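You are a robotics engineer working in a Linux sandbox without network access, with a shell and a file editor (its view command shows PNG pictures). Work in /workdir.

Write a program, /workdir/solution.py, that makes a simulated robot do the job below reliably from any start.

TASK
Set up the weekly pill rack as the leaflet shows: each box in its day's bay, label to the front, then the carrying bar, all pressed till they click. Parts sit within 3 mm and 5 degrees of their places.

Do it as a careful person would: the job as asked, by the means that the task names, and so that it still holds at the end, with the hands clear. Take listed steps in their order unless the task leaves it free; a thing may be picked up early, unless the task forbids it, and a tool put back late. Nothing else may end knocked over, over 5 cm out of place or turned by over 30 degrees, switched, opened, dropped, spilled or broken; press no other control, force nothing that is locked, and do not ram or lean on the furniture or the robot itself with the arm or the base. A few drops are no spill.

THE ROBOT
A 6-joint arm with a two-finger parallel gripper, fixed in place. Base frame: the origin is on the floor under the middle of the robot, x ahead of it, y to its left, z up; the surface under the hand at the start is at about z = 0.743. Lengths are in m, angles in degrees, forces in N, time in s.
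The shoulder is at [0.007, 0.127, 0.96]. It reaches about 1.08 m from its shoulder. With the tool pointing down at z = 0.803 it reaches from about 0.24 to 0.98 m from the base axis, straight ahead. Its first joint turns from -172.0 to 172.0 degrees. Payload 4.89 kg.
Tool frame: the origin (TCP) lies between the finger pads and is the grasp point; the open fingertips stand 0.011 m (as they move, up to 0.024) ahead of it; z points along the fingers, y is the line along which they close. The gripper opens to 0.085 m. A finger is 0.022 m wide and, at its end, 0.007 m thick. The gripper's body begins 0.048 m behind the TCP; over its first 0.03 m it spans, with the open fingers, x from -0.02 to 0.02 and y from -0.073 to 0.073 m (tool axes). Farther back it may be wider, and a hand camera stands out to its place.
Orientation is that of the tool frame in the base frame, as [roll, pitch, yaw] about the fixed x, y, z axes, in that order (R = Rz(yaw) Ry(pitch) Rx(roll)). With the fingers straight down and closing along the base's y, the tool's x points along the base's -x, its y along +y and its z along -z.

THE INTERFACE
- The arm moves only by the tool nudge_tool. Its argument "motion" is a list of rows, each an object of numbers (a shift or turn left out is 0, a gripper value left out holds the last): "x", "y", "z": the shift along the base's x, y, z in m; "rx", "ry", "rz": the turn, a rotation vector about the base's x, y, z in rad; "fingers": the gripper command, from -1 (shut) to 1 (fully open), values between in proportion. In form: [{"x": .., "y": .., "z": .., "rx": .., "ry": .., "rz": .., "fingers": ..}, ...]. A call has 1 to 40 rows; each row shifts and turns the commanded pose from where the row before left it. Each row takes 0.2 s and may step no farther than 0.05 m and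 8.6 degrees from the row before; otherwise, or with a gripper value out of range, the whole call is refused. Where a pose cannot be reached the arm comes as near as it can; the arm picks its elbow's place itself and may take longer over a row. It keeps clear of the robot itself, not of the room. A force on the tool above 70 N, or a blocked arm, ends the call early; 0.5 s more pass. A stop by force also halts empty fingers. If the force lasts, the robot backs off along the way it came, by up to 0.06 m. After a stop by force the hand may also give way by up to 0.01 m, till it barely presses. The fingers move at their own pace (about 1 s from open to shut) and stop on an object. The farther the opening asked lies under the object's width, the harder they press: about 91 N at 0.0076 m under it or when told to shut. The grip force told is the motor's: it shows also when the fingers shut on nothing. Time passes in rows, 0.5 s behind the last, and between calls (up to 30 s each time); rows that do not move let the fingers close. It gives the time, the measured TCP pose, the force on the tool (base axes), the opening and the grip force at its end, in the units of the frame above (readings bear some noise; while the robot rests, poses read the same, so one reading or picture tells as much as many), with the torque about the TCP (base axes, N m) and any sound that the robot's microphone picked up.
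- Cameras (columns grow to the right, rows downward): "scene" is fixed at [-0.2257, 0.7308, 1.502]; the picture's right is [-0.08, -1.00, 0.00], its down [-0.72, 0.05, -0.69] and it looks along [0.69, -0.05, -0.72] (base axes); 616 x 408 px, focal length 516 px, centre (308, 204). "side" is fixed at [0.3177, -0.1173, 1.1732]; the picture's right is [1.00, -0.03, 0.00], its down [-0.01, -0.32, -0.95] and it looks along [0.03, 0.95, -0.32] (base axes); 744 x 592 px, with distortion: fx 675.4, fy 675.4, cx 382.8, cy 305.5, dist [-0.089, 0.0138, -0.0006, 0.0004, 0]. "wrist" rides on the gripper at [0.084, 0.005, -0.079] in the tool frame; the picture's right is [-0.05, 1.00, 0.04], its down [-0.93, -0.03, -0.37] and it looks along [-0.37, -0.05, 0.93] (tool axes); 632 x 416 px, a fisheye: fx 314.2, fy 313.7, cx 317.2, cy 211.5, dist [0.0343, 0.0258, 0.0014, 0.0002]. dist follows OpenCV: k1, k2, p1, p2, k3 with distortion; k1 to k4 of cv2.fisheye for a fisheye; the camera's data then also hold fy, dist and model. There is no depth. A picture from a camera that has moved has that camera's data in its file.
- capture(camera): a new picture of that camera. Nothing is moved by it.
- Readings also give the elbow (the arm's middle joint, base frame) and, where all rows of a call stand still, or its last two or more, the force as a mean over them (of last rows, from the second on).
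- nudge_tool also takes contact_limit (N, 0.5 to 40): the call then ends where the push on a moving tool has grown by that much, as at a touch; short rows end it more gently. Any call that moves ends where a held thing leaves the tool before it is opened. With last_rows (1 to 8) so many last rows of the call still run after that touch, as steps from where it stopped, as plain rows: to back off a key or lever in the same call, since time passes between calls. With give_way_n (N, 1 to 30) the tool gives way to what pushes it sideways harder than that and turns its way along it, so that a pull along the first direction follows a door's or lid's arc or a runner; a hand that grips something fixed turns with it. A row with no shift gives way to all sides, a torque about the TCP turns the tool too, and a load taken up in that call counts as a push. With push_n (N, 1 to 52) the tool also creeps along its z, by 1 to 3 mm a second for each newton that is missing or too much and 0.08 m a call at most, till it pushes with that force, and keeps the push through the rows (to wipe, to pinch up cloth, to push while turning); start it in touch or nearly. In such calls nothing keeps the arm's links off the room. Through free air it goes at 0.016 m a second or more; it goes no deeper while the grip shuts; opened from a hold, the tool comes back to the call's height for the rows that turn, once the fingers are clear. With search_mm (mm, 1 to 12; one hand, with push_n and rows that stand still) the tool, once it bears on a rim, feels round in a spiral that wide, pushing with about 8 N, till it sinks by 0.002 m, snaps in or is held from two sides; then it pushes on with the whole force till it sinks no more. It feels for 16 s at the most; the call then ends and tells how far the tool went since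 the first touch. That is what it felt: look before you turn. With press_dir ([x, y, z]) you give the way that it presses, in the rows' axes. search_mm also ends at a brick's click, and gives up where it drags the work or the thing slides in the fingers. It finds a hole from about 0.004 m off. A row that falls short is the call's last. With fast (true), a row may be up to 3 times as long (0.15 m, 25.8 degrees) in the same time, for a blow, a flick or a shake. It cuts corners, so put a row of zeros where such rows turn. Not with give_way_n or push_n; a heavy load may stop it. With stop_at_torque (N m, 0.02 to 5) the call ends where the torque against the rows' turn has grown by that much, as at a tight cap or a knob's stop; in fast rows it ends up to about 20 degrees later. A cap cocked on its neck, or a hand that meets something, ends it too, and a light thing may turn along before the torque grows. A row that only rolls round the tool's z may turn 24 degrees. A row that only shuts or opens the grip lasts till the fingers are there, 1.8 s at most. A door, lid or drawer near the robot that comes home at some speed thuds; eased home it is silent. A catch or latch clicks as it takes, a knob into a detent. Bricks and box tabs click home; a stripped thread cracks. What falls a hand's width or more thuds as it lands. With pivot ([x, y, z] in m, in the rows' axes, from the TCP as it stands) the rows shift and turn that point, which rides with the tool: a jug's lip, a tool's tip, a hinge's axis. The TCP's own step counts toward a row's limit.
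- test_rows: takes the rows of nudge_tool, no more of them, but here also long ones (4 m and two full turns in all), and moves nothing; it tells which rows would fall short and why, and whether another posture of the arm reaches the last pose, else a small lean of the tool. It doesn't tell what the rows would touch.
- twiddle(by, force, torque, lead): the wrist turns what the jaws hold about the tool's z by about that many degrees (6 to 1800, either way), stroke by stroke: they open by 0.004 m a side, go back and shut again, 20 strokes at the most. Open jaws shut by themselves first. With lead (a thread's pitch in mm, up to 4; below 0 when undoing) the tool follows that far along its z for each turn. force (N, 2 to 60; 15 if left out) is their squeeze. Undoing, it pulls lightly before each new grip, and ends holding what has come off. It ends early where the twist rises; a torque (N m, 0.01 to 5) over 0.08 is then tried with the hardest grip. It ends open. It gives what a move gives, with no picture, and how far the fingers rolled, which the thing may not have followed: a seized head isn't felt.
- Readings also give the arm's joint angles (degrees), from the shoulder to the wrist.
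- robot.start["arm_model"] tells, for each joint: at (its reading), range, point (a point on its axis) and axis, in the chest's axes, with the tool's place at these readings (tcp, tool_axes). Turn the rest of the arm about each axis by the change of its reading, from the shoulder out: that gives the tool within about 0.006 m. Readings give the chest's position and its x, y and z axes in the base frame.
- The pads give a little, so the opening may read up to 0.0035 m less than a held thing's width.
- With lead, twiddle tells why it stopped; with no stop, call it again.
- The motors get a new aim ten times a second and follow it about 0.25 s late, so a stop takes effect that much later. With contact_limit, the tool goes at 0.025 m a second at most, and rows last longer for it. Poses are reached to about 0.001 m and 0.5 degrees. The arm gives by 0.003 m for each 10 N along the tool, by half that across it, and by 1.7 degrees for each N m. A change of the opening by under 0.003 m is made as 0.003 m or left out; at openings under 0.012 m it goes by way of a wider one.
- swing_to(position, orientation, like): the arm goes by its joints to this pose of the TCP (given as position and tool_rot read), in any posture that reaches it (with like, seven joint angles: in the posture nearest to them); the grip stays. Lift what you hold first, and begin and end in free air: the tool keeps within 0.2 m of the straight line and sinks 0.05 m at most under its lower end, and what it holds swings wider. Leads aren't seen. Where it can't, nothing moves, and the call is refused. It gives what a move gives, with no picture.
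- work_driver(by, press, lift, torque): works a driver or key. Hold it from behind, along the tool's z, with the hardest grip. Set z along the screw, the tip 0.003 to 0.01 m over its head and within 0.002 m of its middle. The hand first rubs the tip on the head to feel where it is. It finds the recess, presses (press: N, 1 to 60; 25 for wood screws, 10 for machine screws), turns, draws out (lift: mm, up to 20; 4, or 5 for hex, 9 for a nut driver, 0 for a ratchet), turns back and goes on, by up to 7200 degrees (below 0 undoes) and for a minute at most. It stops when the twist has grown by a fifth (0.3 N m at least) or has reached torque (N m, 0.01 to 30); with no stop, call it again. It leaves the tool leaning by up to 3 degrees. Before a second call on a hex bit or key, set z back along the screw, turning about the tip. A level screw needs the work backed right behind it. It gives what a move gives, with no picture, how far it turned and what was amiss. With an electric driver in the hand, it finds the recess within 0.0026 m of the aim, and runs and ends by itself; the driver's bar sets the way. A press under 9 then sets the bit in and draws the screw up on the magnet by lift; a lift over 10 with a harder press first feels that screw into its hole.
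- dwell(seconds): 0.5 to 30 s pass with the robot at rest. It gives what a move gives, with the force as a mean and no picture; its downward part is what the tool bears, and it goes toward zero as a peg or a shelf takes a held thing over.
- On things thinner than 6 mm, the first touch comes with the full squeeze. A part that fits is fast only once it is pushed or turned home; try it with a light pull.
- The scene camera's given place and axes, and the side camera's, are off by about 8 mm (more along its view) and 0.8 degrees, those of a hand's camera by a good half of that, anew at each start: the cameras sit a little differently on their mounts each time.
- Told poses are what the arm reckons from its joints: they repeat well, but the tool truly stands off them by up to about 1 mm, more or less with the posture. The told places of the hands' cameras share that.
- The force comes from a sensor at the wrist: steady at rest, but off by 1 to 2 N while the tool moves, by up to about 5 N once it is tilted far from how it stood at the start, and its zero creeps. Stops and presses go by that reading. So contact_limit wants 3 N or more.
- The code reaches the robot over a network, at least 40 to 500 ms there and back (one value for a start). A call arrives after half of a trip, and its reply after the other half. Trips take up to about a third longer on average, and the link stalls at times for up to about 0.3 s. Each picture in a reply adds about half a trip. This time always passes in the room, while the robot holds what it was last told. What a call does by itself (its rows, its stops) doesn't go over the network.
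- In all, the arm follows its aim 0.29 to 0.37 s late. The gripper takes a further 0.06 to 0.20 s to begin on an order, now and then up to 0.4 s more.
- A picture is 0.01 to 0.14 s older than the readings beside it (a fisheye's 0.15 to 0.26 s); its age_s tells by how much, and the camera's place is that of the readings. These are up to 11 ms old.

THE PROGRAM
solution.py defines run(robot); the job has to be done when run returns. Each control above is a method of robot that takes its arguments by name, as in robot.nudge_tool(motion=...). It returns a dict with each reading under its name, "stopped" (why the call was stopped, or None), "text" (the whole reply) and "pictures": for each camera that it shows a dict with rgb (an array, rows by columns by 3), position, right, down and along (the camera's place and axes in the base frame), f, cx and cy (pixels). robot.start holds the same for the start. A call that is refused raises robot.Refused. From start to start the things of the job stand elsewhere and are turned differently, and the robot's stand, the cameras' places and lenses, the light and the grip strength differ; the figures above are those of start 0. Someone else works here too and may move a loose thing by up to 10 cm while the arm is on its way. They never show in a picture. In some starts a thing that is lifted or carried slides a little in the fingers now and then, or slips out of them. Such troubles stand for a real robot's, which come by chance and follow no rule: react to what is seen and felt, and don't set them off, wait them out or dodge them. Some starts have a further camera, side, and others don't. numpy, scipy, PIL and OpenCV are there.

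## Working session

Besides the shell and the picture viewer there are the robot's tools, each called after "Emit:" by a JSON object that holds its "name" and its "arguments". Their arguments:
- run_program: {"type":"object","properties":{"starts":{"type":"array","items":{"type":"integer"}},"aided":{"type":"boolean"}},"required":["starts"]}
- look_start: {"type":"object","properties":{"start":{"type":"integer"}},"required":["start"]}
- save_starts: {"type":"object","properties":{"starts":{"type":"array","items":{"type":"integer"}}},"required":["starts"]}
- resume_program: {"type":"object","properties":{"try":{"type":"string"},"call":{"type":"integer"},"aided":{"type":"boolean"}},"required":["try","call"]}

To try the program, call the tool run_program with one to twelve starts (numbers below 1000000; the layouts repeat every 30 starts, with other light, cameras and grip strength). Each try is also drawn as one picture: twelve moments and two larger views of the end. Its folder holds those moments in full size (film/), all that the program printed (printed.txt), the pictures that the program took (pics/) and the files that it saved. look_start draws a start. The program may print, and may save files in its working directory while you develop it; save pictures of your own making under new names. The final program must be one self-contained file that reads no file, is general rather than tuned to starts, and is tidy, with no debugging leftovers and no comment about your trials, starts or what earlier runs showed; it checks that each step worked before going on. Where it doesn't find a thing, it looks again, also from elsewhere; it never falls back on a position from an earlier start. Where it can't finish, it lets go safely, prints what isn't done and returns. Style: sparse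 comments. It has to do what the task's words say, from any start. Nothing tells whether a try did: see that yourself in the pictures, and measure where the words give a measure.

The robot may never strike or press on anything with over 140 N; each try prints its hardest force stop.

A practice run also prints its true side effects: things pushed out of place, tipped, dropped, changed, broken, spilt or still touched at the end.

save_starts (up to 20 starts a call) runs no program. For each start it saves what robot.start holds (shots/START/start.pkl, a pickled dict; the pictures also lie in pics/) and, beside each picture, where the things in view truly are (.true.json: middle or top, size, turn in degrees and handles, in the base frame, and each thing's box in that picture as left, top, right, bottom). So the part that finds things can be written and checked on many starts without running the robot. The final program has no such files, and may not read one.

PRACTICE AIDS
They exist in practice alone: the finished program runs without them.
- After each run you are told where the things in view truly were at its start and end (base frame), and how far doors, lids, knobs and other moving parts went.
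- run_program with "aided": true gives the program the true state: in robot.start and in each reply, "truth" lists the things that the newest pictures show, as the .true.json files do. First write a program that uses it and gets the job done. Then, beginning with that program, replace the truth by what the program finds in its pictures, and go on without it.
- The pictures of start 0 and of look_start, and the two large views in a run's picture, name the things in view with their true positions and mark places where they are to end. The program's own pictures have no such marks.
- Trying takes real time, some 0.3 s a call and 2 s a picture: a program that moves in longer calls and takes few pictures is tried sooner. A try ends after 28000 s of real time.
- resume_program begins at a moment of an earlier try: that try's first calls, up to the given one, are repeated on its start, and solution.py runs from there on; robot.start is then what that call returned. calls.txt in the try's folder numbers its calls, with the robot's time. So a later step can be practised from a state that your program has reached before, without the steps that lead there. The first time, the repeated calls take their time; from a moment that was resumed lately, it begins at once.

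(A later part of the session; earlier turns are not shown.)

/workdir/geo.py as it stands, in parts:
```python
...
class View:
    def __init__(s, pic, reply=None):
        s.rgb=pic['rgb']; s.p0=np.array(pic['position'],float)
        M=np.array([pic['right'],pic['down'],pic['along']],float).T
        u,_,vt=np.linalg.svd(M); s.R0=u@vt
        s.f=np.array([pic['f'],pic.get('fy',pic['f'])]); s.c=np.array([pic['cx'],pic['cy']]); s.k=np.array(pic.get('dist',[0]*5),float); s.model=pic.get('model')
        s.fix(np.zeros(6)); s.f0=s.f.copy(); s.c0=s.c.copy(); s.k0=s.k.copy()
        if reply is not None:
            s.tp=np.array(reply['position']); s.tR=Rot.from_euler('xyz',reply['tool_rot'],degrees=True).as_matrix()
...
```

View /workdir/tmp/a.png

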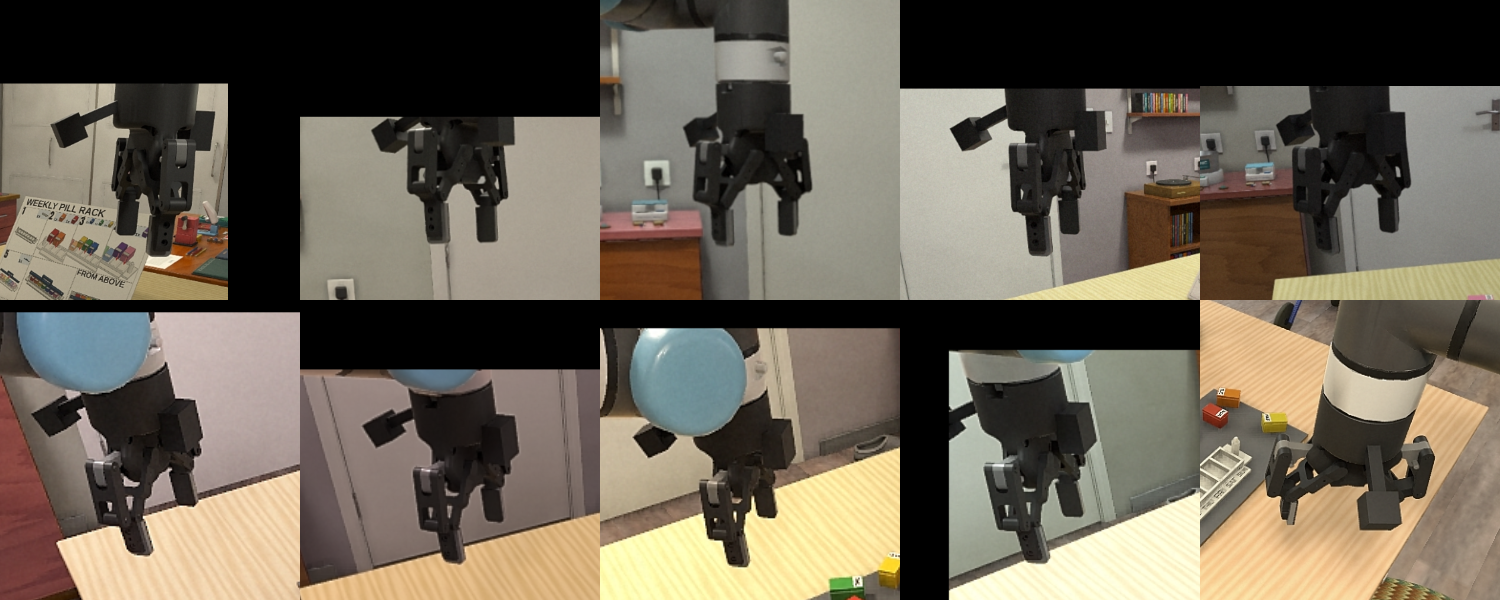

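```bash
cd /workdir; mkdir -p src; cat > src/10_geometry.py <<'E'
"""Sets up the weekly pill rack: the seven boxes from Monday to Sunday, then the carrying bar."""
from collections import namedtuple

import cv2
import numpy as np
from scipy.ndimage import gaussian_filter1d
from scipy.optimize import least_squares
from scipy.spatial.transform import Rotation

MM = 1e-3
DEG = np.pi / 180
X, Y, Z = np.eye(3)
TABLE_Z = 0.743
DAYS = ('Monday', 'Tuesday', 'Wednesday', 'Thursday', 'Friday', 'Saturday', 'Sunday')

# Nominal sizes; one measured scale applies to all of them.
# Rack frame: on the board midway between the posts, x towards Sunday, y away from the day strip.
PITCH = 35 * MM
FLOOR, RIM, SHOULDER, PIN_TOP = 6 * MM, 17 * MM, 40.5 * MM, 52 * MM
POST_X = 135.6 * MM
# Box frame: at its middle, z out of the lid, the label at the -y end.
BOX = np.array([13.9, 23.8, 15.25]) * MM
# Bar frame: under its middle, x along it.
HANDLE_TOP = 43.5 * MM


# ---------------------------------------------------------------- geometry

def pose(p=(0, 0, 0), yaw=0.0):
    T = turn(Z * yaw)
    T[:3, 3] = p
    return T


def turn(rotvec):
    T = np.eye(4)
    T[:3, :3] = Rotation.from_rotvec(rotvec).as_matrix()
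    return T


def nudged(T, d):
    """T shifted by d[:3] and turned about its own origin by d[3:], both in the outer axes."""
    d = np.asarray(d, float)
    out = np.broadcast_to(T, d.shape[:-1] + (4, 4)).copy()
    out[..., :3, 3] += d[..., :3]
    if d.shape[-1] > 3:
        out[..., :3, :3] = Rotation.from_rotvec(d[..., 3:]).as_matrix() @ out[..., :3, :3]
    return out


def rotate(T, v):
    return v @ np.swapaxes(T[..., :3, :3], -1, -2)


def place(T, points):
    return rotate(T, np.asarray(points, float)) + (T[:3, 3] if T.ndim == 2 else T[:, None, :3, 3])


inv = np.linalg.inv
norm = np.linalg.norm


def wrap(angle):
    return (angle + np.pi) % (2 * np.pi) - np.pi


def bearing(v):
    return np.arctan2(v[1], v[0])


def gap(A, B):
    """Shift and turn from A to B, in the outer axes."""
    return np.r_[B[:3, 3] - A[:3, 3], Rotation.from_matrix(B[:3, :3] @ A[:3, :3].T).as_rotvec()]


def hand(p, heading, lean=0.0):
    """Tool pose with the fingers down and the camera behind them; a lean points them ahead."""
    return pose(p, heading) @ turn(Y * (np.pi - lean))


def block(T, lo, hi):
    """An upright block in the frame T, as its own pose and half sizes."""
    lo, hi = np.asarray(lo, float), np.asarray(hi, float)
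    return T @ pose((lo + hi) / 2), np.abs(hi - lo) / 2


def hidden(eye, points, blocks):
    out = np.zeros(len(points), bool)
    for T, half in blocks:
        back = inv(T)
        start = place(back, eye)
        way = place(back, points) - start + 1e-12
        a, b = (-half - start) / way, (half - start) / way
        near, far = np.minimum(a, b).max(1), np.maximum(a, b).min(1)
        out |= (near < far) & (near < 1) & (far > 0)
    return out


def clearance(points, blocks):
    gaps = [norm(np.maximum(np.abs(place(inv(T), points)) - half, 0), axis=1).min() for T, half in blocks]
    return min(gaps, default=1.0)


def grid(*axes):
    return np.stack(np.meshgrid(*axes, indexing='ij'), -1).reshape(-1, len(axes))


E
cat > src/20_view.py <<'E'
# ---------------------------------------------------------------- pictures

class View:
    """A picture with its camera; mount corrects the told camera pose, in the camera's axes."""

    def __init__(self, picture, mount=np.zeros(6), tool=None, opening=0.0):
        self.rgb = picture['rgb'].astype(np.float32)
        u, _, vt = np.linalg.svd(np.array([picture[k] for k in ('right', 'down', 'along')], float).T)
        self.told = pose(picture['position'])
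        self.told[:3, :3] = u @ vt
        self.focal = np.array([picture['f'], picture.get('fy', picture['f'])])
        self.centre = np.array([picture['cx'], picture['cy']])
        self.dist = np.array(picture.get('dist', np.zeros(4)), float)
        self.fisheye = picture.get('model') == 'fisheye'
        self.size = np.array(self.rgb.shape[1::-1])
        self.tool = tool
        self.fingers = [] if tool is None else finger_blocks(tool, opening)
        self.remount(mount)

    def remount(self, mount):
        self.camera = self.told @ nudged(np.eye(4), mount)
        self.eye = self.camera[:3, 3]

    def project(self, points):
        q = (points - self.eye) @ self.camera[:3, :3]
        r = np.hypot(q[..., 0], q[..., 1]) + 1e-12
        k = self.dist
        if self.fisheye:
            t = np.arctan2(r, q[..., 2])
            s = t * t
            t = t * (1 + s * (k[0] + s * (k[1] + s * (k[2] + s * k[3]))))
        else:
            t = np.minimum(r / np.maximum(q[..., 2], 1e-6), 1.2)
            t = t * (1 + k[0] * t ** 2 + k[1] * t ** 4)
        return q[..., :2] * (t / r)[..., None] * self.focal + self.centre

    def sees(self, points, blocks=()):
        uv = self.project(points)
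        inside = ((uv > 6) & (uv < self.size - 7)).all(1)
        return inside & ~hidden(self.eye, points, [*blocks, *self.fingers])

    def sample(self, image, points):
        return pick(image, self.project(points))


def pick(image, uv):
    flat = uv.reshape(-1, 2).astype(np.float32)
    rows = np.pad(flat, ((0, -len(flat) % 1024), (0, 0))).reshape(-1, 1024, 2)
    values = cv2.remap(image, rows, None, cv2.INTER_LINEAR)
    return values.reshape(-1, *image.shape[2:])[:len(flat)].reshape(uv.shape[:-1] + image.shape[2:])


def finger_blocks(tool, opening):
    y = opening / 2
    shapes = (([-.013, y - .001, -.035], [.013, y + .014, .025]), ([-.022, y - .012, -.1], [.022, y + .04, -.017]))
    return [block(tool, np.multiply(lo, [1, s, 1]), np.multiply(hi, [1, s, 1])) for lo, hi in shapes for s in (-1, 1)]


def saturation(rgb):
    return 1 - (rgb.min(-1) + 4) / (rgb.max(-1) + 4)


def ground(T, half_x, half_y, step):
    """A regular grid of points in the xy plane of T."""
    xs, ys = np.arange(-half_x, half_x, step), np.arange(-half_y, half_y, step)
    return place(T, grid(xs, ys, [0.0])).reshape(len(xs), len(ys), 3)


def patches(mask, points, step, areas):
    """Middle, direction, length, width and fill of each patch of a mask over a ground grid."""
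    count, labels, stats, _ = cv2.connectedComponentsWithStats(mask.astype(np.uint8), connectivity=4)
    for i in range(1, count):
        area = stats[i, cv2.CC_STAT_AREA] * step ** 2
        if areas[0] < area < areas[1]:
            inside = points[labels == i]
            (x, y), (a, b), angle = cv2.minAreaRect(inside[:, :2].astype(np.float32))
            yaw = (angle + 90 * (b > a)) * DEG
            yield np.array([x, y, inside[0, 2]]), yaw, max(a, b), min(a, b), area / ((a + step) * (b + step))


# ---------------------------------------------------------------- edge models

# Per point: place, direction, the way out of its face, the normal of the face beyond, kind.
Edges = namedtuple('Edges', 'points along out beyond kind')
ANY, DARKER, PALER = range(3)


def edge(a, b, out, kind, step, beyond=(0, 0, 0), trim=3 * MM):
    a, b = np.asarray(a, float), np.asarray(b, float)
    length = norm(b - a)
    count = max(2, int((length - 2 * trim) / step) + 1)
    along = (b - a) / length
    return [(a + along * s, along, out, beyond, kind) for s in np.linspace(trim, length - trim, count)]


def frame_edges(x0, x1, y0, y1, z, kind, step, sign=1):
    return (edge([x0, y0, z], [x1, y0, z], -sign * Y, kind, step) + edge([x0, y1, z], [x1, y1, z], sign * Y, kind, step)
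            + edge([x0, y0, z], [x0, y1, z], -sign * X, kind, step) + edge([x1, y0, z], [x1, y1, z], sign * X, kind, step))


def gather(rows):
    return Edges(*(np.array(column) for column in zip(*rows)))


def rack_edges():
    rows = frame_edges(-124.9 * MM, 124.9 * MM, -29.7 * MM, 29.7 * MM, RIM, DARKER, 7 * MM)
    for x in (np.arange(7) - 3) * PITCH:
        rows += frame_edges(x - 14.95 * MM, x + 14.95 * MM, -25.25 * MM, 25.25 * MM, RIM, DARKER, 7 * MM, -1)
    return gather(rows)


def rack_blocks(T, scale):
    shapes = [([-.151, -.031, 0], [.151, .031, FLOOR - .0004]), ([-.122, -.049, 0], [.122, -.031, FLOOR - .0004]),
              ([-.1245, -.0293, 0], [.1245, .0293, RIM - .0004])]
    for x in (-POST_X, POST_X):
        shapes += [([x - .008, -.008, 0], [x + .008, .008, SHOULDER]), ([x - .005, -.005, 0], [x + .005, .005, PIN_TOP])]
    return [block(T, np.multiply(lo, scale), np.multiply(hi, scale)) for lo, hi in shapes]


RACK_EDGES = rack_edges()


# ---------------------------------------------------------------- fitting

Match = namedtuple('Match', 'view points pixels normals tried')
Fit = namedtuple('Fit', 'pose support count')


def match(view, edges, T, scale, blocks, reach):
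    """Finds the picture's edge within reach (pixels) of each visible point of the model."""
    points = place(T, edges.points * scale)
    out, beyond = rotate(T, edges.out), rotate(T, edges.beyond)
    sight = view.eye - points
    outline = (sight * out).sum(1) * (sight * beyond).sum(1) <= 0
    keep = view.sees(points, blocks) & (outline | (edges.kind == ANY))
    if not keep.any():
        return Match(view, np.zeros((0, 3)), np.zeros((0, 2)), np.zeros((0, 2)), 0)
    points, kind = points[keep], edges.kind[keep, None]
    uv = view.project(points)
    along = view.project(points + 1e-4 * rotate(T, edges.along[keep])) - uv
    along /= norm(along, axis=1, keepdims=True) + 1e-12
    normal = along[:, ::-1] * [-1, 1]
    normal *= np.sign(((view.project(points + 1e-4 * (out + beyond)[keep]) - uv) * normal).sum(1, keepdims=True))

    steps = np.arange(-reach - 2, reach + 2.01, 0.5)
    spots = uv[:, None, None] + steps[:, None, None] * normal[:, None, None] + np.arange(-2, 3)[:, None] * along[:, None, None]
    profile = pick(view.rgb, spots).mean(2)
    slope = 2 * gaussian_filter1d(profile, 1.4, axis=1, order=1)
    strength = norm(slope, axis=2)
    paling = gaussian_filter1d(saturation(profile), 2.0, axis=1, order=1) < -0.004
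    fitting = np.select([kind == DARKER, kind == PALER], [slope.sum(2) < 0, paling], True)
    peak = (strength >= np.roll(strength, 1, 1)) & (strength > np.roll(strength, -1, 1)) & (strength > 4)
    merit = (peak & fitting & (np.abs(steps) <= reach)) * strength * np.exp(-0.5 * (steps / reach) ** 2)
    found = merit.max(1) > 0
    best = merit.argmax(1)[found]
    a, b, c = (strength[found, best + i] for i in (-1, 0, 1))
    offset = steps[best] + 0.25 * (a - c) / np.minimum(a - 2 * b + c, -1e-6)
    return Match(view, edges.points[keep][found], uv[found] + offset[:, None] * normal[found], normal[found], len(points))


def misfit(matches, T, scale):
    return np.concatenate([((m.view.project(place(T, m.points * scale)) - m.pixels) * m.normals).sum(1) for m in matches])


def solve(errors, start, spread):
    """Least squares that shrugs off stray errors (pixels), with a prior of that spread about zero."""
    def terms(u):
        e = errors(u * spread) / 0.5
        return np.r_[np.sign(e) * np.sqrt(np.log1p(e * e)), u]
    return least_squares(terms, start / spread, method='lm', max_nfev=200).x * spread


def rate(matches, T, scale):
    good = int((np.abs(misfit(matches, T, scale)) < 1.0).sum())
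    return Fit(T, good / max(sum(m.tried for m in matches), 1), good)


def refine(views, edges, body, T, scale, spread, blocks=(), reaches=(5, 3, 2)):
    """Moves T, by about spread at most, till the model's edges lie on those of the pictures."""
    d = np.zeros(6)
    for reach in reaches:
        now = nudged(T, d)
        matches = [match(v, edges, now, scale, [*blocks, *body(now, scale)], reach) for v in views]
        d = solve(lambda step: misfit(matches, nudged(T, step), scale), d, spread)
    return rate(matches, nudged(T, d), scale)


def leeway(xy, z, tilt, yaw):
    """Spread of a pose in the base axes, from mm and degrees."""
    return np.maximum([xy * MM, xy * MM, z * MM, tilt * DEG, tilt * DEG, yaw * DEG], 1e-7)


def search(score, seeds, spread, count=3000, rounds=4):
    """Random search for the best pose, narrowing around the best ones so far."""
    rng = np.random.default_rng(0)
    best = np.array(seeds)
    for _ in range(rounds):
        tries = nudged(best[np.arange(count) % len(best)], rng.uniform(-1, 1, (count, 6)) * spread)
        tries = np.concatenate([best, tries])
        scores = np.concatenate([score(part) for part in np.array_split(tries, len(tries) // 500 + 1)])
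        order = np.argsort(-scores)[:12]
        best, spread, count = tries[order], spread * 0.35, min(count, 500)
    return best[0], scores[order[0]]


E
cat > src/30_rack.py <<'E'
# ---------------------------------------------------------------- finding the rack

def rack_guesses(view):
    """Poses of pale patches of the rack's size on the table, the likeliest first."""
    step = 3 * MM
    points = ground(pose([0, 0, TABLE_Z + RIM]), 1.1, 1.1, step)
    pale = view.sample(cv2.GaussianBlur(view.rgb.min(2), (0, 0), 0.8), points)
    pale = cv2.morphologyEx(pale, cv2.MORPH_CLOSE, np.ones((3, 3)))
    found = []
    for level in range(40, 250, 6):
        for p, yaw, length, width, fill in patches(pale > level, points, step, (0.012, 0.036)):
            if 0.27 < length < 0.38 and 0.065 < width < 0.115 and fill > 0.55:
                found.append((p, yaw))
    guesses = []
    while found:
        groups = [[f for f in found if norm(f[0] - p) < 0.04] for p, _ in found]
        group = max(groups, key=len)
        p, yaw = group[len(group) // 2]
        guesses.append(pose(p - RIM * Z, yaw + np.pi * (np.sin(bearing(p) - yaw) < 0)))
        found = [f for f in found if norm(f[0] - p) > 0.08]
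    return guesses


def spot_rack(view, guesses, scale, spread, blocks=()):
    """The rack's pose as one picture shows it, searched for widely around the guesses."""
    grey = cv2.GaussianBlur(view.rgb.min(2), (0, 0), 1.0)
    inner, outer = (scale * (RACK_EDGES.points + s * 2 * MM * RACK_EDGES.out) for s in (-1, 1))

    def contrast(poses):
        return np.clip(view.sample(grey, place(poses, inner)) - view.sample(grey, place(poses, outer)), -20, 20).mean(1)

    fits = [refine([view], RACK_EDGES, rack_blocks, search(contrast, [T], spread, 5000)[0], scale,
                   leeway(3, 5, 0.7, 1), blocks, (3, 2, 2)) for T in guesses]
    return max(fits, key=lambda fit: fit.count)


def calibrate(views, seen):
    """Rack pose, scale and camera mount that agree with all views; seen is the rack's pose in each."""
    matches = [match(v, RACK_EDGES, T, 1.0, rack_blocks(T, 1.0), 2) for v, T in zip(views, seen)]
    start = pose(seen[-1][:3, 3], bearing(seen[-1][:3, 0]))
    spread = np.r_[leeway(30, 30, 0, 3), np.array([5, 5, 9]) * MM, [0.6 * DEG] * 3, 0.05]

    def errors(x):
        for v in views:
            v.remount(x[6:12])
        return misfit(matches, nudged(start, x[:6]), 1 + x[12])

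    x = least_squares(lambda u: np.r_[errors(u * spread), u], np.zeros(13)).x * spread
    for _ in range(2):
        x = solve(errors, x, spread)
        errors(x)
        T, scale = nudged(start, x[:6]), 1 + x[12]
        matches = [match(v, RACK_EDGES, T, scale, rack_blocks(T, scale), 2) for v in views]
    return rate(matches, T, scale), scale, x[6:12]


E
cat src/[123]*.py > lib.py; python3 - <<'E'
from lib import *
import pickle, json, time
np.set_printoptions(suppress=True,linewidth=200,precision=3)
for s in range(30):
    d=pickle.load(open(f'shots/{s}/start.pkl','rb')); t=time.time()
    tr=[x for c in ('scene','side','wrist') for x in json.load(open(f'shots/{s}/pics/000_{c}.true.json'))['things'] if 'week' in x['name']]
    print(s,tr and (tr[0]['centre'][:2],tr[0]['yaw']),end=' | ')
    for c in ('scene','side','wrist'):
        g=rack_guesses(View(d['pictures'][c]))
        print(c,[(T[:2,3].round(3).tolist(),round(bearing(T[:3,0])/DEG)) for T in g],end=' ')
    print(round(time.time()-t,1))
E
```

```text
0 [] | scene [([0.429, 0.659], -41)] side [([0.504, 0.993], -51)] wrist [([0.388, 0.668], -41)] 0.4
1 [] | scene [([0.455, 0.643], -43)] side [([0.493, 0.643], -44)] wrist [] 0.3
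2 [] | scene [([0.504, 0.567], -45), ([-0.261, 1.021], -52)] side [([0.478, 0.574], -45)] wrist [([0.493, 0.562], -45)] 0.3
3 ([0.507, 0.519], -51.0) | scene [([0.516, 0.509], -52)] side [] wrist [([0.5, 0.512], -52)] 0.3
4 ([0.517, 0.585], -45.0) | scene [] side [] wrist [([0.51, 0.581], -45)] 0.3
5 [] | scene [([0.462, 0.491], -48)] side [([0.47, 0.501], -48), ([1.032, -0.568], -49)] wrist [([0.464, 0.51], -47)] 0.3
6 ([0.512, 0.471], -50.0) | scene [([0.533, 0.448], -51)] side [([1.036, -0.866], -47)] wrist [([0.499, 0.483], -50), ([1.049, -0.551], -53)] 0.3
7 ([0.409, 0.629], -40.0) | scene [([0.412, 0.621], -40)] side [([0.421, 0.618], -40)] wrist [([0.411, 0.617], -39), ([1.002, -0.513], -45)] 0.3
8 ([0.495, 0.617], -48.0) | scene [([0.481, 0.628], -48)] side [([0.505, 0.623], -48)] wrist [([1.058, -0.643], -68)] 0.3
9 [] | scene [([0.985, -0.82], -40), ([0.566, 0.58], -48)] side [] wrist [([0.569, 0.529], -48)] 0.3
10 [] | scene [([0.511, 0.503], -51)] side [([0.538, 0.487], -51)] wrist [([1.008, -0.682], -44), ([0.53, 0.505], -51)] 0.3
11 ([0.517, 0.505], -48.0) | scene [([0.505, 0.492], -47)] side [([0.979, 0.83], 15)] wrist [([0.995, -0.647], -48)] 0.3
12 ([0.415, 0.605], -39.0) | scene [([0.398, 0.604], -39)] side [([0.431, 0.578], -39)] wrist [([0.415, 0.592], -39)] 0.3
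13 ([0.455, 0.504], -46.0) | scene [([0.432, 0.507], -45)] side [([0.443, 0.519], -45)] wrist [([0.482, 0.489], -46), ([0.708, 0.573], -46), ([0.972, -0.534], -48)] 0.3
14 [] | scene [([0.535, 0.621], -42), ([1.009, -0.435], -42)] side [] wrist [([0.495, 0.662], -42), ([1.009, -0.564], -56)] 0.3
15 ([0.393, 0.621], -40.0) | scene [([0.367, 0.623], -40)] side [] wrist [([0.41, 0.613], -40)] 0.3
16 [] | scene [([0.457, 0.59], -50)] side [([0.429, 0.631], -49)] wrist [([1.007, -0.561], -39)] 0.3
17 [] | scene [([0.479, 0.478], -50)] side [([0.487, 0.473], -50)] wrist [([0.617, -0.341], -39)] 0.3
18 ([0.413, 0.621], -44.0) | scene [([0.402, 0.633], -43)] side [] wrist [([0.396, 0.615], -44)] 0.3
19 ([0.374, 0.591], -46.0) | scene [([0.373, 0.584], -46)] side [([0.386, 0.583], -46)] wrist [([0.372, 0.594], -46), ([0.468, 0.099], -48)] 0.3
20 ([0.389, 0.635], -45.0) | scene [([0.416, 0.632], -45)] side [] wrist [([0.403, 0.625], -44), ([0.901, 1.028], 21), ([0.309, 0.033], -38)] 0.4
21 ([0.46, 0.648], -44.0) | scene [([0.444, 0.665], -44)] side [([0.998, -0.468], -41)] wrist [([0.469, 0.639], -43)] 0.3
22 [] | scene [([0.536, 0.584], -46)] side [] wrist [] 0.3
23 ([0.314, 0.609], -41.0) | scene [([0.328, 0.589], -41)] side [] wrist [([0.31, 0.615], -41)] 0.3
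24 ([0.463, 0.521], -43.0) | scene [([0.44, 0.535], -43), ([0.425, -0.206], -47)] side [([0.468, 0.52], -43)] wrist [([0.455, 0.519], -43)] 0.3
25 ([0.458, 0.578], -38.0) | scene [([0.456, 0.576], -38)] side [([0.458, 0.568], -38)] wrist [] 0.3
26 ([0.412, 0.636], -43.0) | scene [([0.421, 0.635], -43)] side [] wrist [([0.419, 0.638], -43)] 0.3
27 ([0.468, 0.591], -44.0) | scene [([0.479, 0.588], -43)] side [([0.473, 0.593], -44)] wrist [([0.948, -0.51], -42), ([0.473, 0.579], -45), ([0.941, 0.714], 21)] 0.3
28 ([0.439, 0.664], -39.0) | scene [([0.408, 0.676], -40)] side [([0.461, 0.638], -38)] wrist [] 0.3
29 [] | scene [([0.417, 0.566], -41)] side [([0.419, 0.57], -41), ([0.955, -0.302], -28)] wrist [([0.403, 0.585], -44)] 0.3
```

```bash
cd /workdir; python3 - <<'E'
s=open('src/30_rack.py').read()
a=s.index('def rack_guesses'); b=s.index('    guesses = []')
s=s[:a]+'''def rack_guesses(views):
    """Poses of pale patches of the rack's size within reach, the likeliest first."""
    step = 3 * MM
    points = ground(pose([0, 0, TABLE_Z + RIM]), 1.15, 1.15, step)
    found = []
    for view, tint in product(views, (0, 1.5)):
        rgb = view.sample(cv2.GaussianBlur(view.rgb, (0, 0), 0.8), points)
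        pale = cv2.morphologyEx(rgb.min(2) - tint * np.ptp(rgb, axis=2), cv2.MORPH_CLOSE, np.ones((3, 3)))
        for level in range(20, 250, 6):
            for p, yaw, length, width, fill in patches(pale > level, points, step, (0.012, 0.036)):
                if 0.27 < length < 0.38 and 0.065 < width < 0.115 and fill > 0.55 and 0.35 < norm(p[:2]) < 0.98:
                    found.append((p, yaw))
'''+s[b:]
open('src/30_rack.py','w').write(s)
s=open('src/10_geometry.py').read()
s=s.replace("from collections import namedtuple\n","from collections import namedtuple\nfrom itertools import product\n")
open('src/10_geometry.py','w').write(s)
E
cat > src/60_arm.py <<'E'
# ---------------------------------------------------------------- the arm

class Arm:
    def __init__(self, robot):
        self.robot = robot
        self.mount = np.zeros(6)
        self.read(robot.start)
        self.camera = inv(self.tool) @ View(robot.start['pictures']['wrist']).told

    def read(self, reply):
        self.reply = reply
        self.tool = pose(reply['position'])
        self.tool[:3, :3] = Rotation.from_euler('xyz', reply['tool_rot'], degrees=True).as_matrix()
        self.opening = reply['gripper_width']

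    def nudge(self, rows, **options):
        self.read(self.robot.nudge_tool(motion=rows, **options))

    def shift(self, d, step=0.04, rest=2, **options):
        count = int(np.ceil(max(norm(d[:3]) / step, norm(d[3:]) / 0.14, 1e-6)))
        row = dict(zip(('x', 'y', 'z', 'rx', 'ry', 'rz'), map(float, d / count)))
        self.nudge([row] * count + [{}] * rest, **options)

    def move(self, T, **options):
        self.shift(gap(self.tool, T), **options)

    def look(self):
        return View(self.robot.capture(camera='wrist')['pictures']['wrist'], self.mount, self.tool, self.opening)

    def viewpoint(self, target, heading, distance, lean=0.0):
        T = hand(np.zeros(3), heading, lean)
        return nudged(T, target - place(T @ self.camera, np.array([0, -0.17, 0.985]) * distance))

    def look_at(self, *where):
        self.move(self.viewpoint(*where), rest=3)
        return self.look()


E
cat > rec.py <<'E'


import pickle as _pk
_run = run


class _Rec:
    def __init__(self, robot):
        self._r = robot; self.start = robot.start; self.Refused = robot.Refused
        self.log = [('start', {}, robot.start)]

    def __getattr__(self, name):
        def f(**kw):
            r = getattr(self._r, name)(**kw)
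            self.log.append((name, kw, r))
            return r
        return f


def run(robot):
    r = _Rec(robot)
    try:
        _run(r)
    finally:
        _pk.dump(r.log, open('log.pkl', 'wb'))
E
cat src/[1236]*.py - rec.py > solution.py <<'E'
def run(robot):
    np.set_printoptions(suppress=True, linewidth=200, precision=2)
    arm = Arm(robot)
    guess = rack_guesses([View(p) for p in robot.start['pictures'].values()])[0]
    view = arm.look_at(place(guess, [0, .03, 0]), bearing(guess[:3, 1]), 0.43)
    guess = rack_guesses([view])[0]
    fit = spot_rack(view, [guess @ pose(yaw=a) @ pose(0.009 * Y) for a in (0, np.pi)], 1.0, leeway(12, 35, 0, 2))
    print(fit.support, fit.count)
    views, seen = [], []
    T = fit.pose
    for x, h, d, lean in ((0, 90, .26, 0), (0, 90, .2, 30), (-.03, 0, .2, 25), (0, 0, .2, -15), (0, 180, .2, -15), (.03, 180, .2, 25), (0, 90, .2, 0)):
        yaw = bearing(T[:3, 0]); yaw += np.pi * (np.sin(bearing(T[:3, 3]) - yaw) < 0)
        T = pose(T[:3, 3], yaw)
        if h == 180 and lean < 0: arm.move(arm.viewpoint(place(T, [x, 0, RIM]), yaw + 90 * DEG, d, 0))
        v = arm.look_at(place(T, [x, 0, RIM]), yaw + h * DEG, d, lean * DEG)
        fit = spot_rack(v, [T], 1.0, leeway(20, 20, 0, 1.5))
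        print(fit.support, fit.count, gap(T, fit.pose) * 1000)
        views.append(v); seen.append(fit.pose)
        if len(views) == 1: T = fit.pose
    fit, scale, arm.mount = calibrate(views, seen)
    T = fit.pose
    print(fit.support, fit.count, scale, arm.mount * 1000, place(T, [0, -.009, 0]) * 1000, bearing(T[:3, 0]) / DEG)
    yaw = bearing(T[:3, 1])
    for x in (-.22, .22):
        arm.look_at(place(T, [x, .04, .02]), yaw, .28)
        arm.look_at(place(T, [x, .04, .02]), yaw + .6, .18)
    arm.look_at(place(T, [0, .11, .02]), yaw, .24)
E
```

```text
(no output)
```

Emit:
{"name": "run_program", "arguments": {"starts": [3,4], "aided": true}}

```text
start 3: the program ran to its end; ended at 44 s after 27 calls; force stops 0; side effects: none; picture: runs/005_start3/film.png
truly, at the start (base frame, m): monday pill box middle [0.413, 0.785, 0.754], turned -13.0 degrees; tuesday pill box middle [0.671, 0.332, 0.754], turned -84.0 degrees; wednesday pill box middle [0.774, 0.38, 0.754], turned -36.0 degrees; thursday pill box middle [0.503, 0.749, 0.754], turned -82.0 degrees; friday pill box middle [0.395, 0.677, 0.754], turned 95.0 degrees; saturday pill box middle [0.724, 0.423, 0.754], turned -2.0 degrees; sunday pill box middle [0.32, 0.714, 0.754], turned -89.0 degrees; carrying bar middle [0.626, 0.594, 0.761], turned 137.0 degrees; weighted week rack middle [0.507, 0.519, 0.765], turned -51.0 degrees; grey project board middle [0.553, 0.555, 0.735], turned -51.0 degrees
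truly, at the end (base frame, m): monday pill box middle [0.413, 0.785, 0.754], turned -13.0 degrees; tuesday pill box middle [0.671, 0.332, 0.754], turned -84.0 degrees; wednesday pill box middle [0.774, 0.38, 0.754], turned -36.0 degrees; thursday pill box middle [0.503, 0.749, 0.754], turned -82.0 degrees; friday pill box middle [0.395, 0.677, 0.754], turned 95.0 degrees; saturday pill box middle [0.724, 0.423, 0.754], turned -2.0 degrees; sunday pill box middle [0.32, 0.714, 0.754], turned -89.0 degrees; carrying bar middle [0.626, 0.594, 0.761], turned 137.0 degrees; grey project board middle [0.553, 0.555, 0.735], turned -51.0 degrees; weighted week rack middle [0.507, 0.519, 0.765], turned -51.0 degrees; pill rack leaflet middle [0.75, 0.742, 0.864], turned -47.0 degrees
1.0 240
0.9958333333333333 239 [ 0.63  0.05  0.3   1.41  0.79 -0.15]
0.9791666666666666 235 [-2.43 -1.95 -5.58 -2.16  1.15 -0.37]
0.9723502304147466 211 [-2.42 16.34 -4.79  0.11  6.65 -1.74]
0.9949748743718593 198 [ 1.78 11.64  2.56  4.14  1.1  -0.39]
0.9904306220095693 207 [12.03  3.27  2.19 -2.31 -0.48 -0.8 ]
0.9773755656108597 216 [16.01 -1.37 -4.6  -1.57 -3.64 -2.  ]
0.9958333333333333 239 [0.42 0.32 0.28 0.92 1.19 0.  ]
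0.9865900383141762 1545 0.9954126658113552 [ 1.16  1.75 14.14 -5.36  1.72 -0.52] [506.8  518.86 739.82] -51.30634502070149

start 4: the program ran to its end; ended at 46 s after 27 calls; force stops 0; side effects: none; picture: runs/005_start4/film.png
truly, at the start (base frame, m): monday pill box middle [0.678, 0.392, 0.756], turned 59.0 degrees; tuesday pill box middle [0.32, 0.764, 0.756], turned -151.0 degrees; wednesday pill box middle [0.413, 0.85, 0.756], turned -40.0 degrees; thursday pill box middle [0.805, 0.456, 0.756], turned 141.0 degrees; friday pill box middle [0.461, 0.785, 0.756], turned 111.0 degrees; saturday pill box middle [0.727, 0.524, 0.756], turned -79.0 degrees; sunday pill box middle [0.361, 0.72, 0.756], turned 142.0 degrees; carrying bar middle [0.638, 0.674, 0.763], turned -13.0 degrees; weighted week rack middle [0.517, 0.585, 0.767], turned -45.0 degrees; grey project board middle [0.555, 0.622, 0.736], turned -45.0 degrees
truly, at the end (base frame, m): monday pill box middle [0.678, 0.392, 0.756], turned 59.0 degrees; tuesday pill box middle [0.32, 0.764, 0.756], turned -151.0 degrees; wednesday pill box middle [0.413, 0.85, 0.756], turned -40.0 degrees; thursday pill box middle [0.805, 0.456, 0.756], turned 141.0 degrees; friday pill box middle [0.461, 0.785, 0.756], turned 111.0 degrees; saturday pill box middle [0.727, 0.524, 0.756], turned -79.0 degrees; sunday pill box middle [0.361, 0.72, 0.756], turned 142.0 degrees; carrying bar middle [0.638, 0.674, 0.763], turned -13.0 degrees; grey project board middle [0.555, 0.622, 0.736], turned -45.0 degrees; weighted week rack middle [0.517, 0.585, 0.767], turned -45.0 degrees; pill rack leaflet middle [0.69, 0.931, 0.864], turned -35.0 degrees
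0.9875 237
0.9791666666666666 235 [-0.2   1.17 -5.06  4.52 -2.54 -0.31]
0.9833333333333333 236 [-1.85 -1.38 -2.91  3.   -3.19  0.47]
0.9342723004694836 199 [-11.61   2.17  -2.93   0.     1.24  -1.05]
0.9739583333333334 187 [-8.04 -0.96 -2.76  1.35 -3.46 -0.54]
0.9856459330143541 206 [-1.12 10.13 -3.09  1.72 -0.97  0.1 ]
0.9590909090909091 211 [ 2.1   7.   -3.03  0.91 -3.5  -2.18]
0.975 234 [-0.16  0.35 -2.65  3.11 -3.22  0.36]
0.9703989703989704 1508 1.046750667233612 [ 5.99  0.39 -4.3   0.96  3.02 -3.99] [518.28 585.53 741.82] -44.73955590211714
```

```bash
cd /workdir; sed -i -e '/print(fit.support, fit.count, gap/d' -e '/print(fit.support, fit.count)$/d' solution.py; grep -n print solution.py
```

```text
410:    np.set_printoptions(suppress=True, linewidth=200, precision=2)
428:    print(fit.support, fit.count, scale, arm.mount * 1000, place(T, [0, -.009, 0]) * 1000, bearing(T[:3, 0]) / DEG)
```

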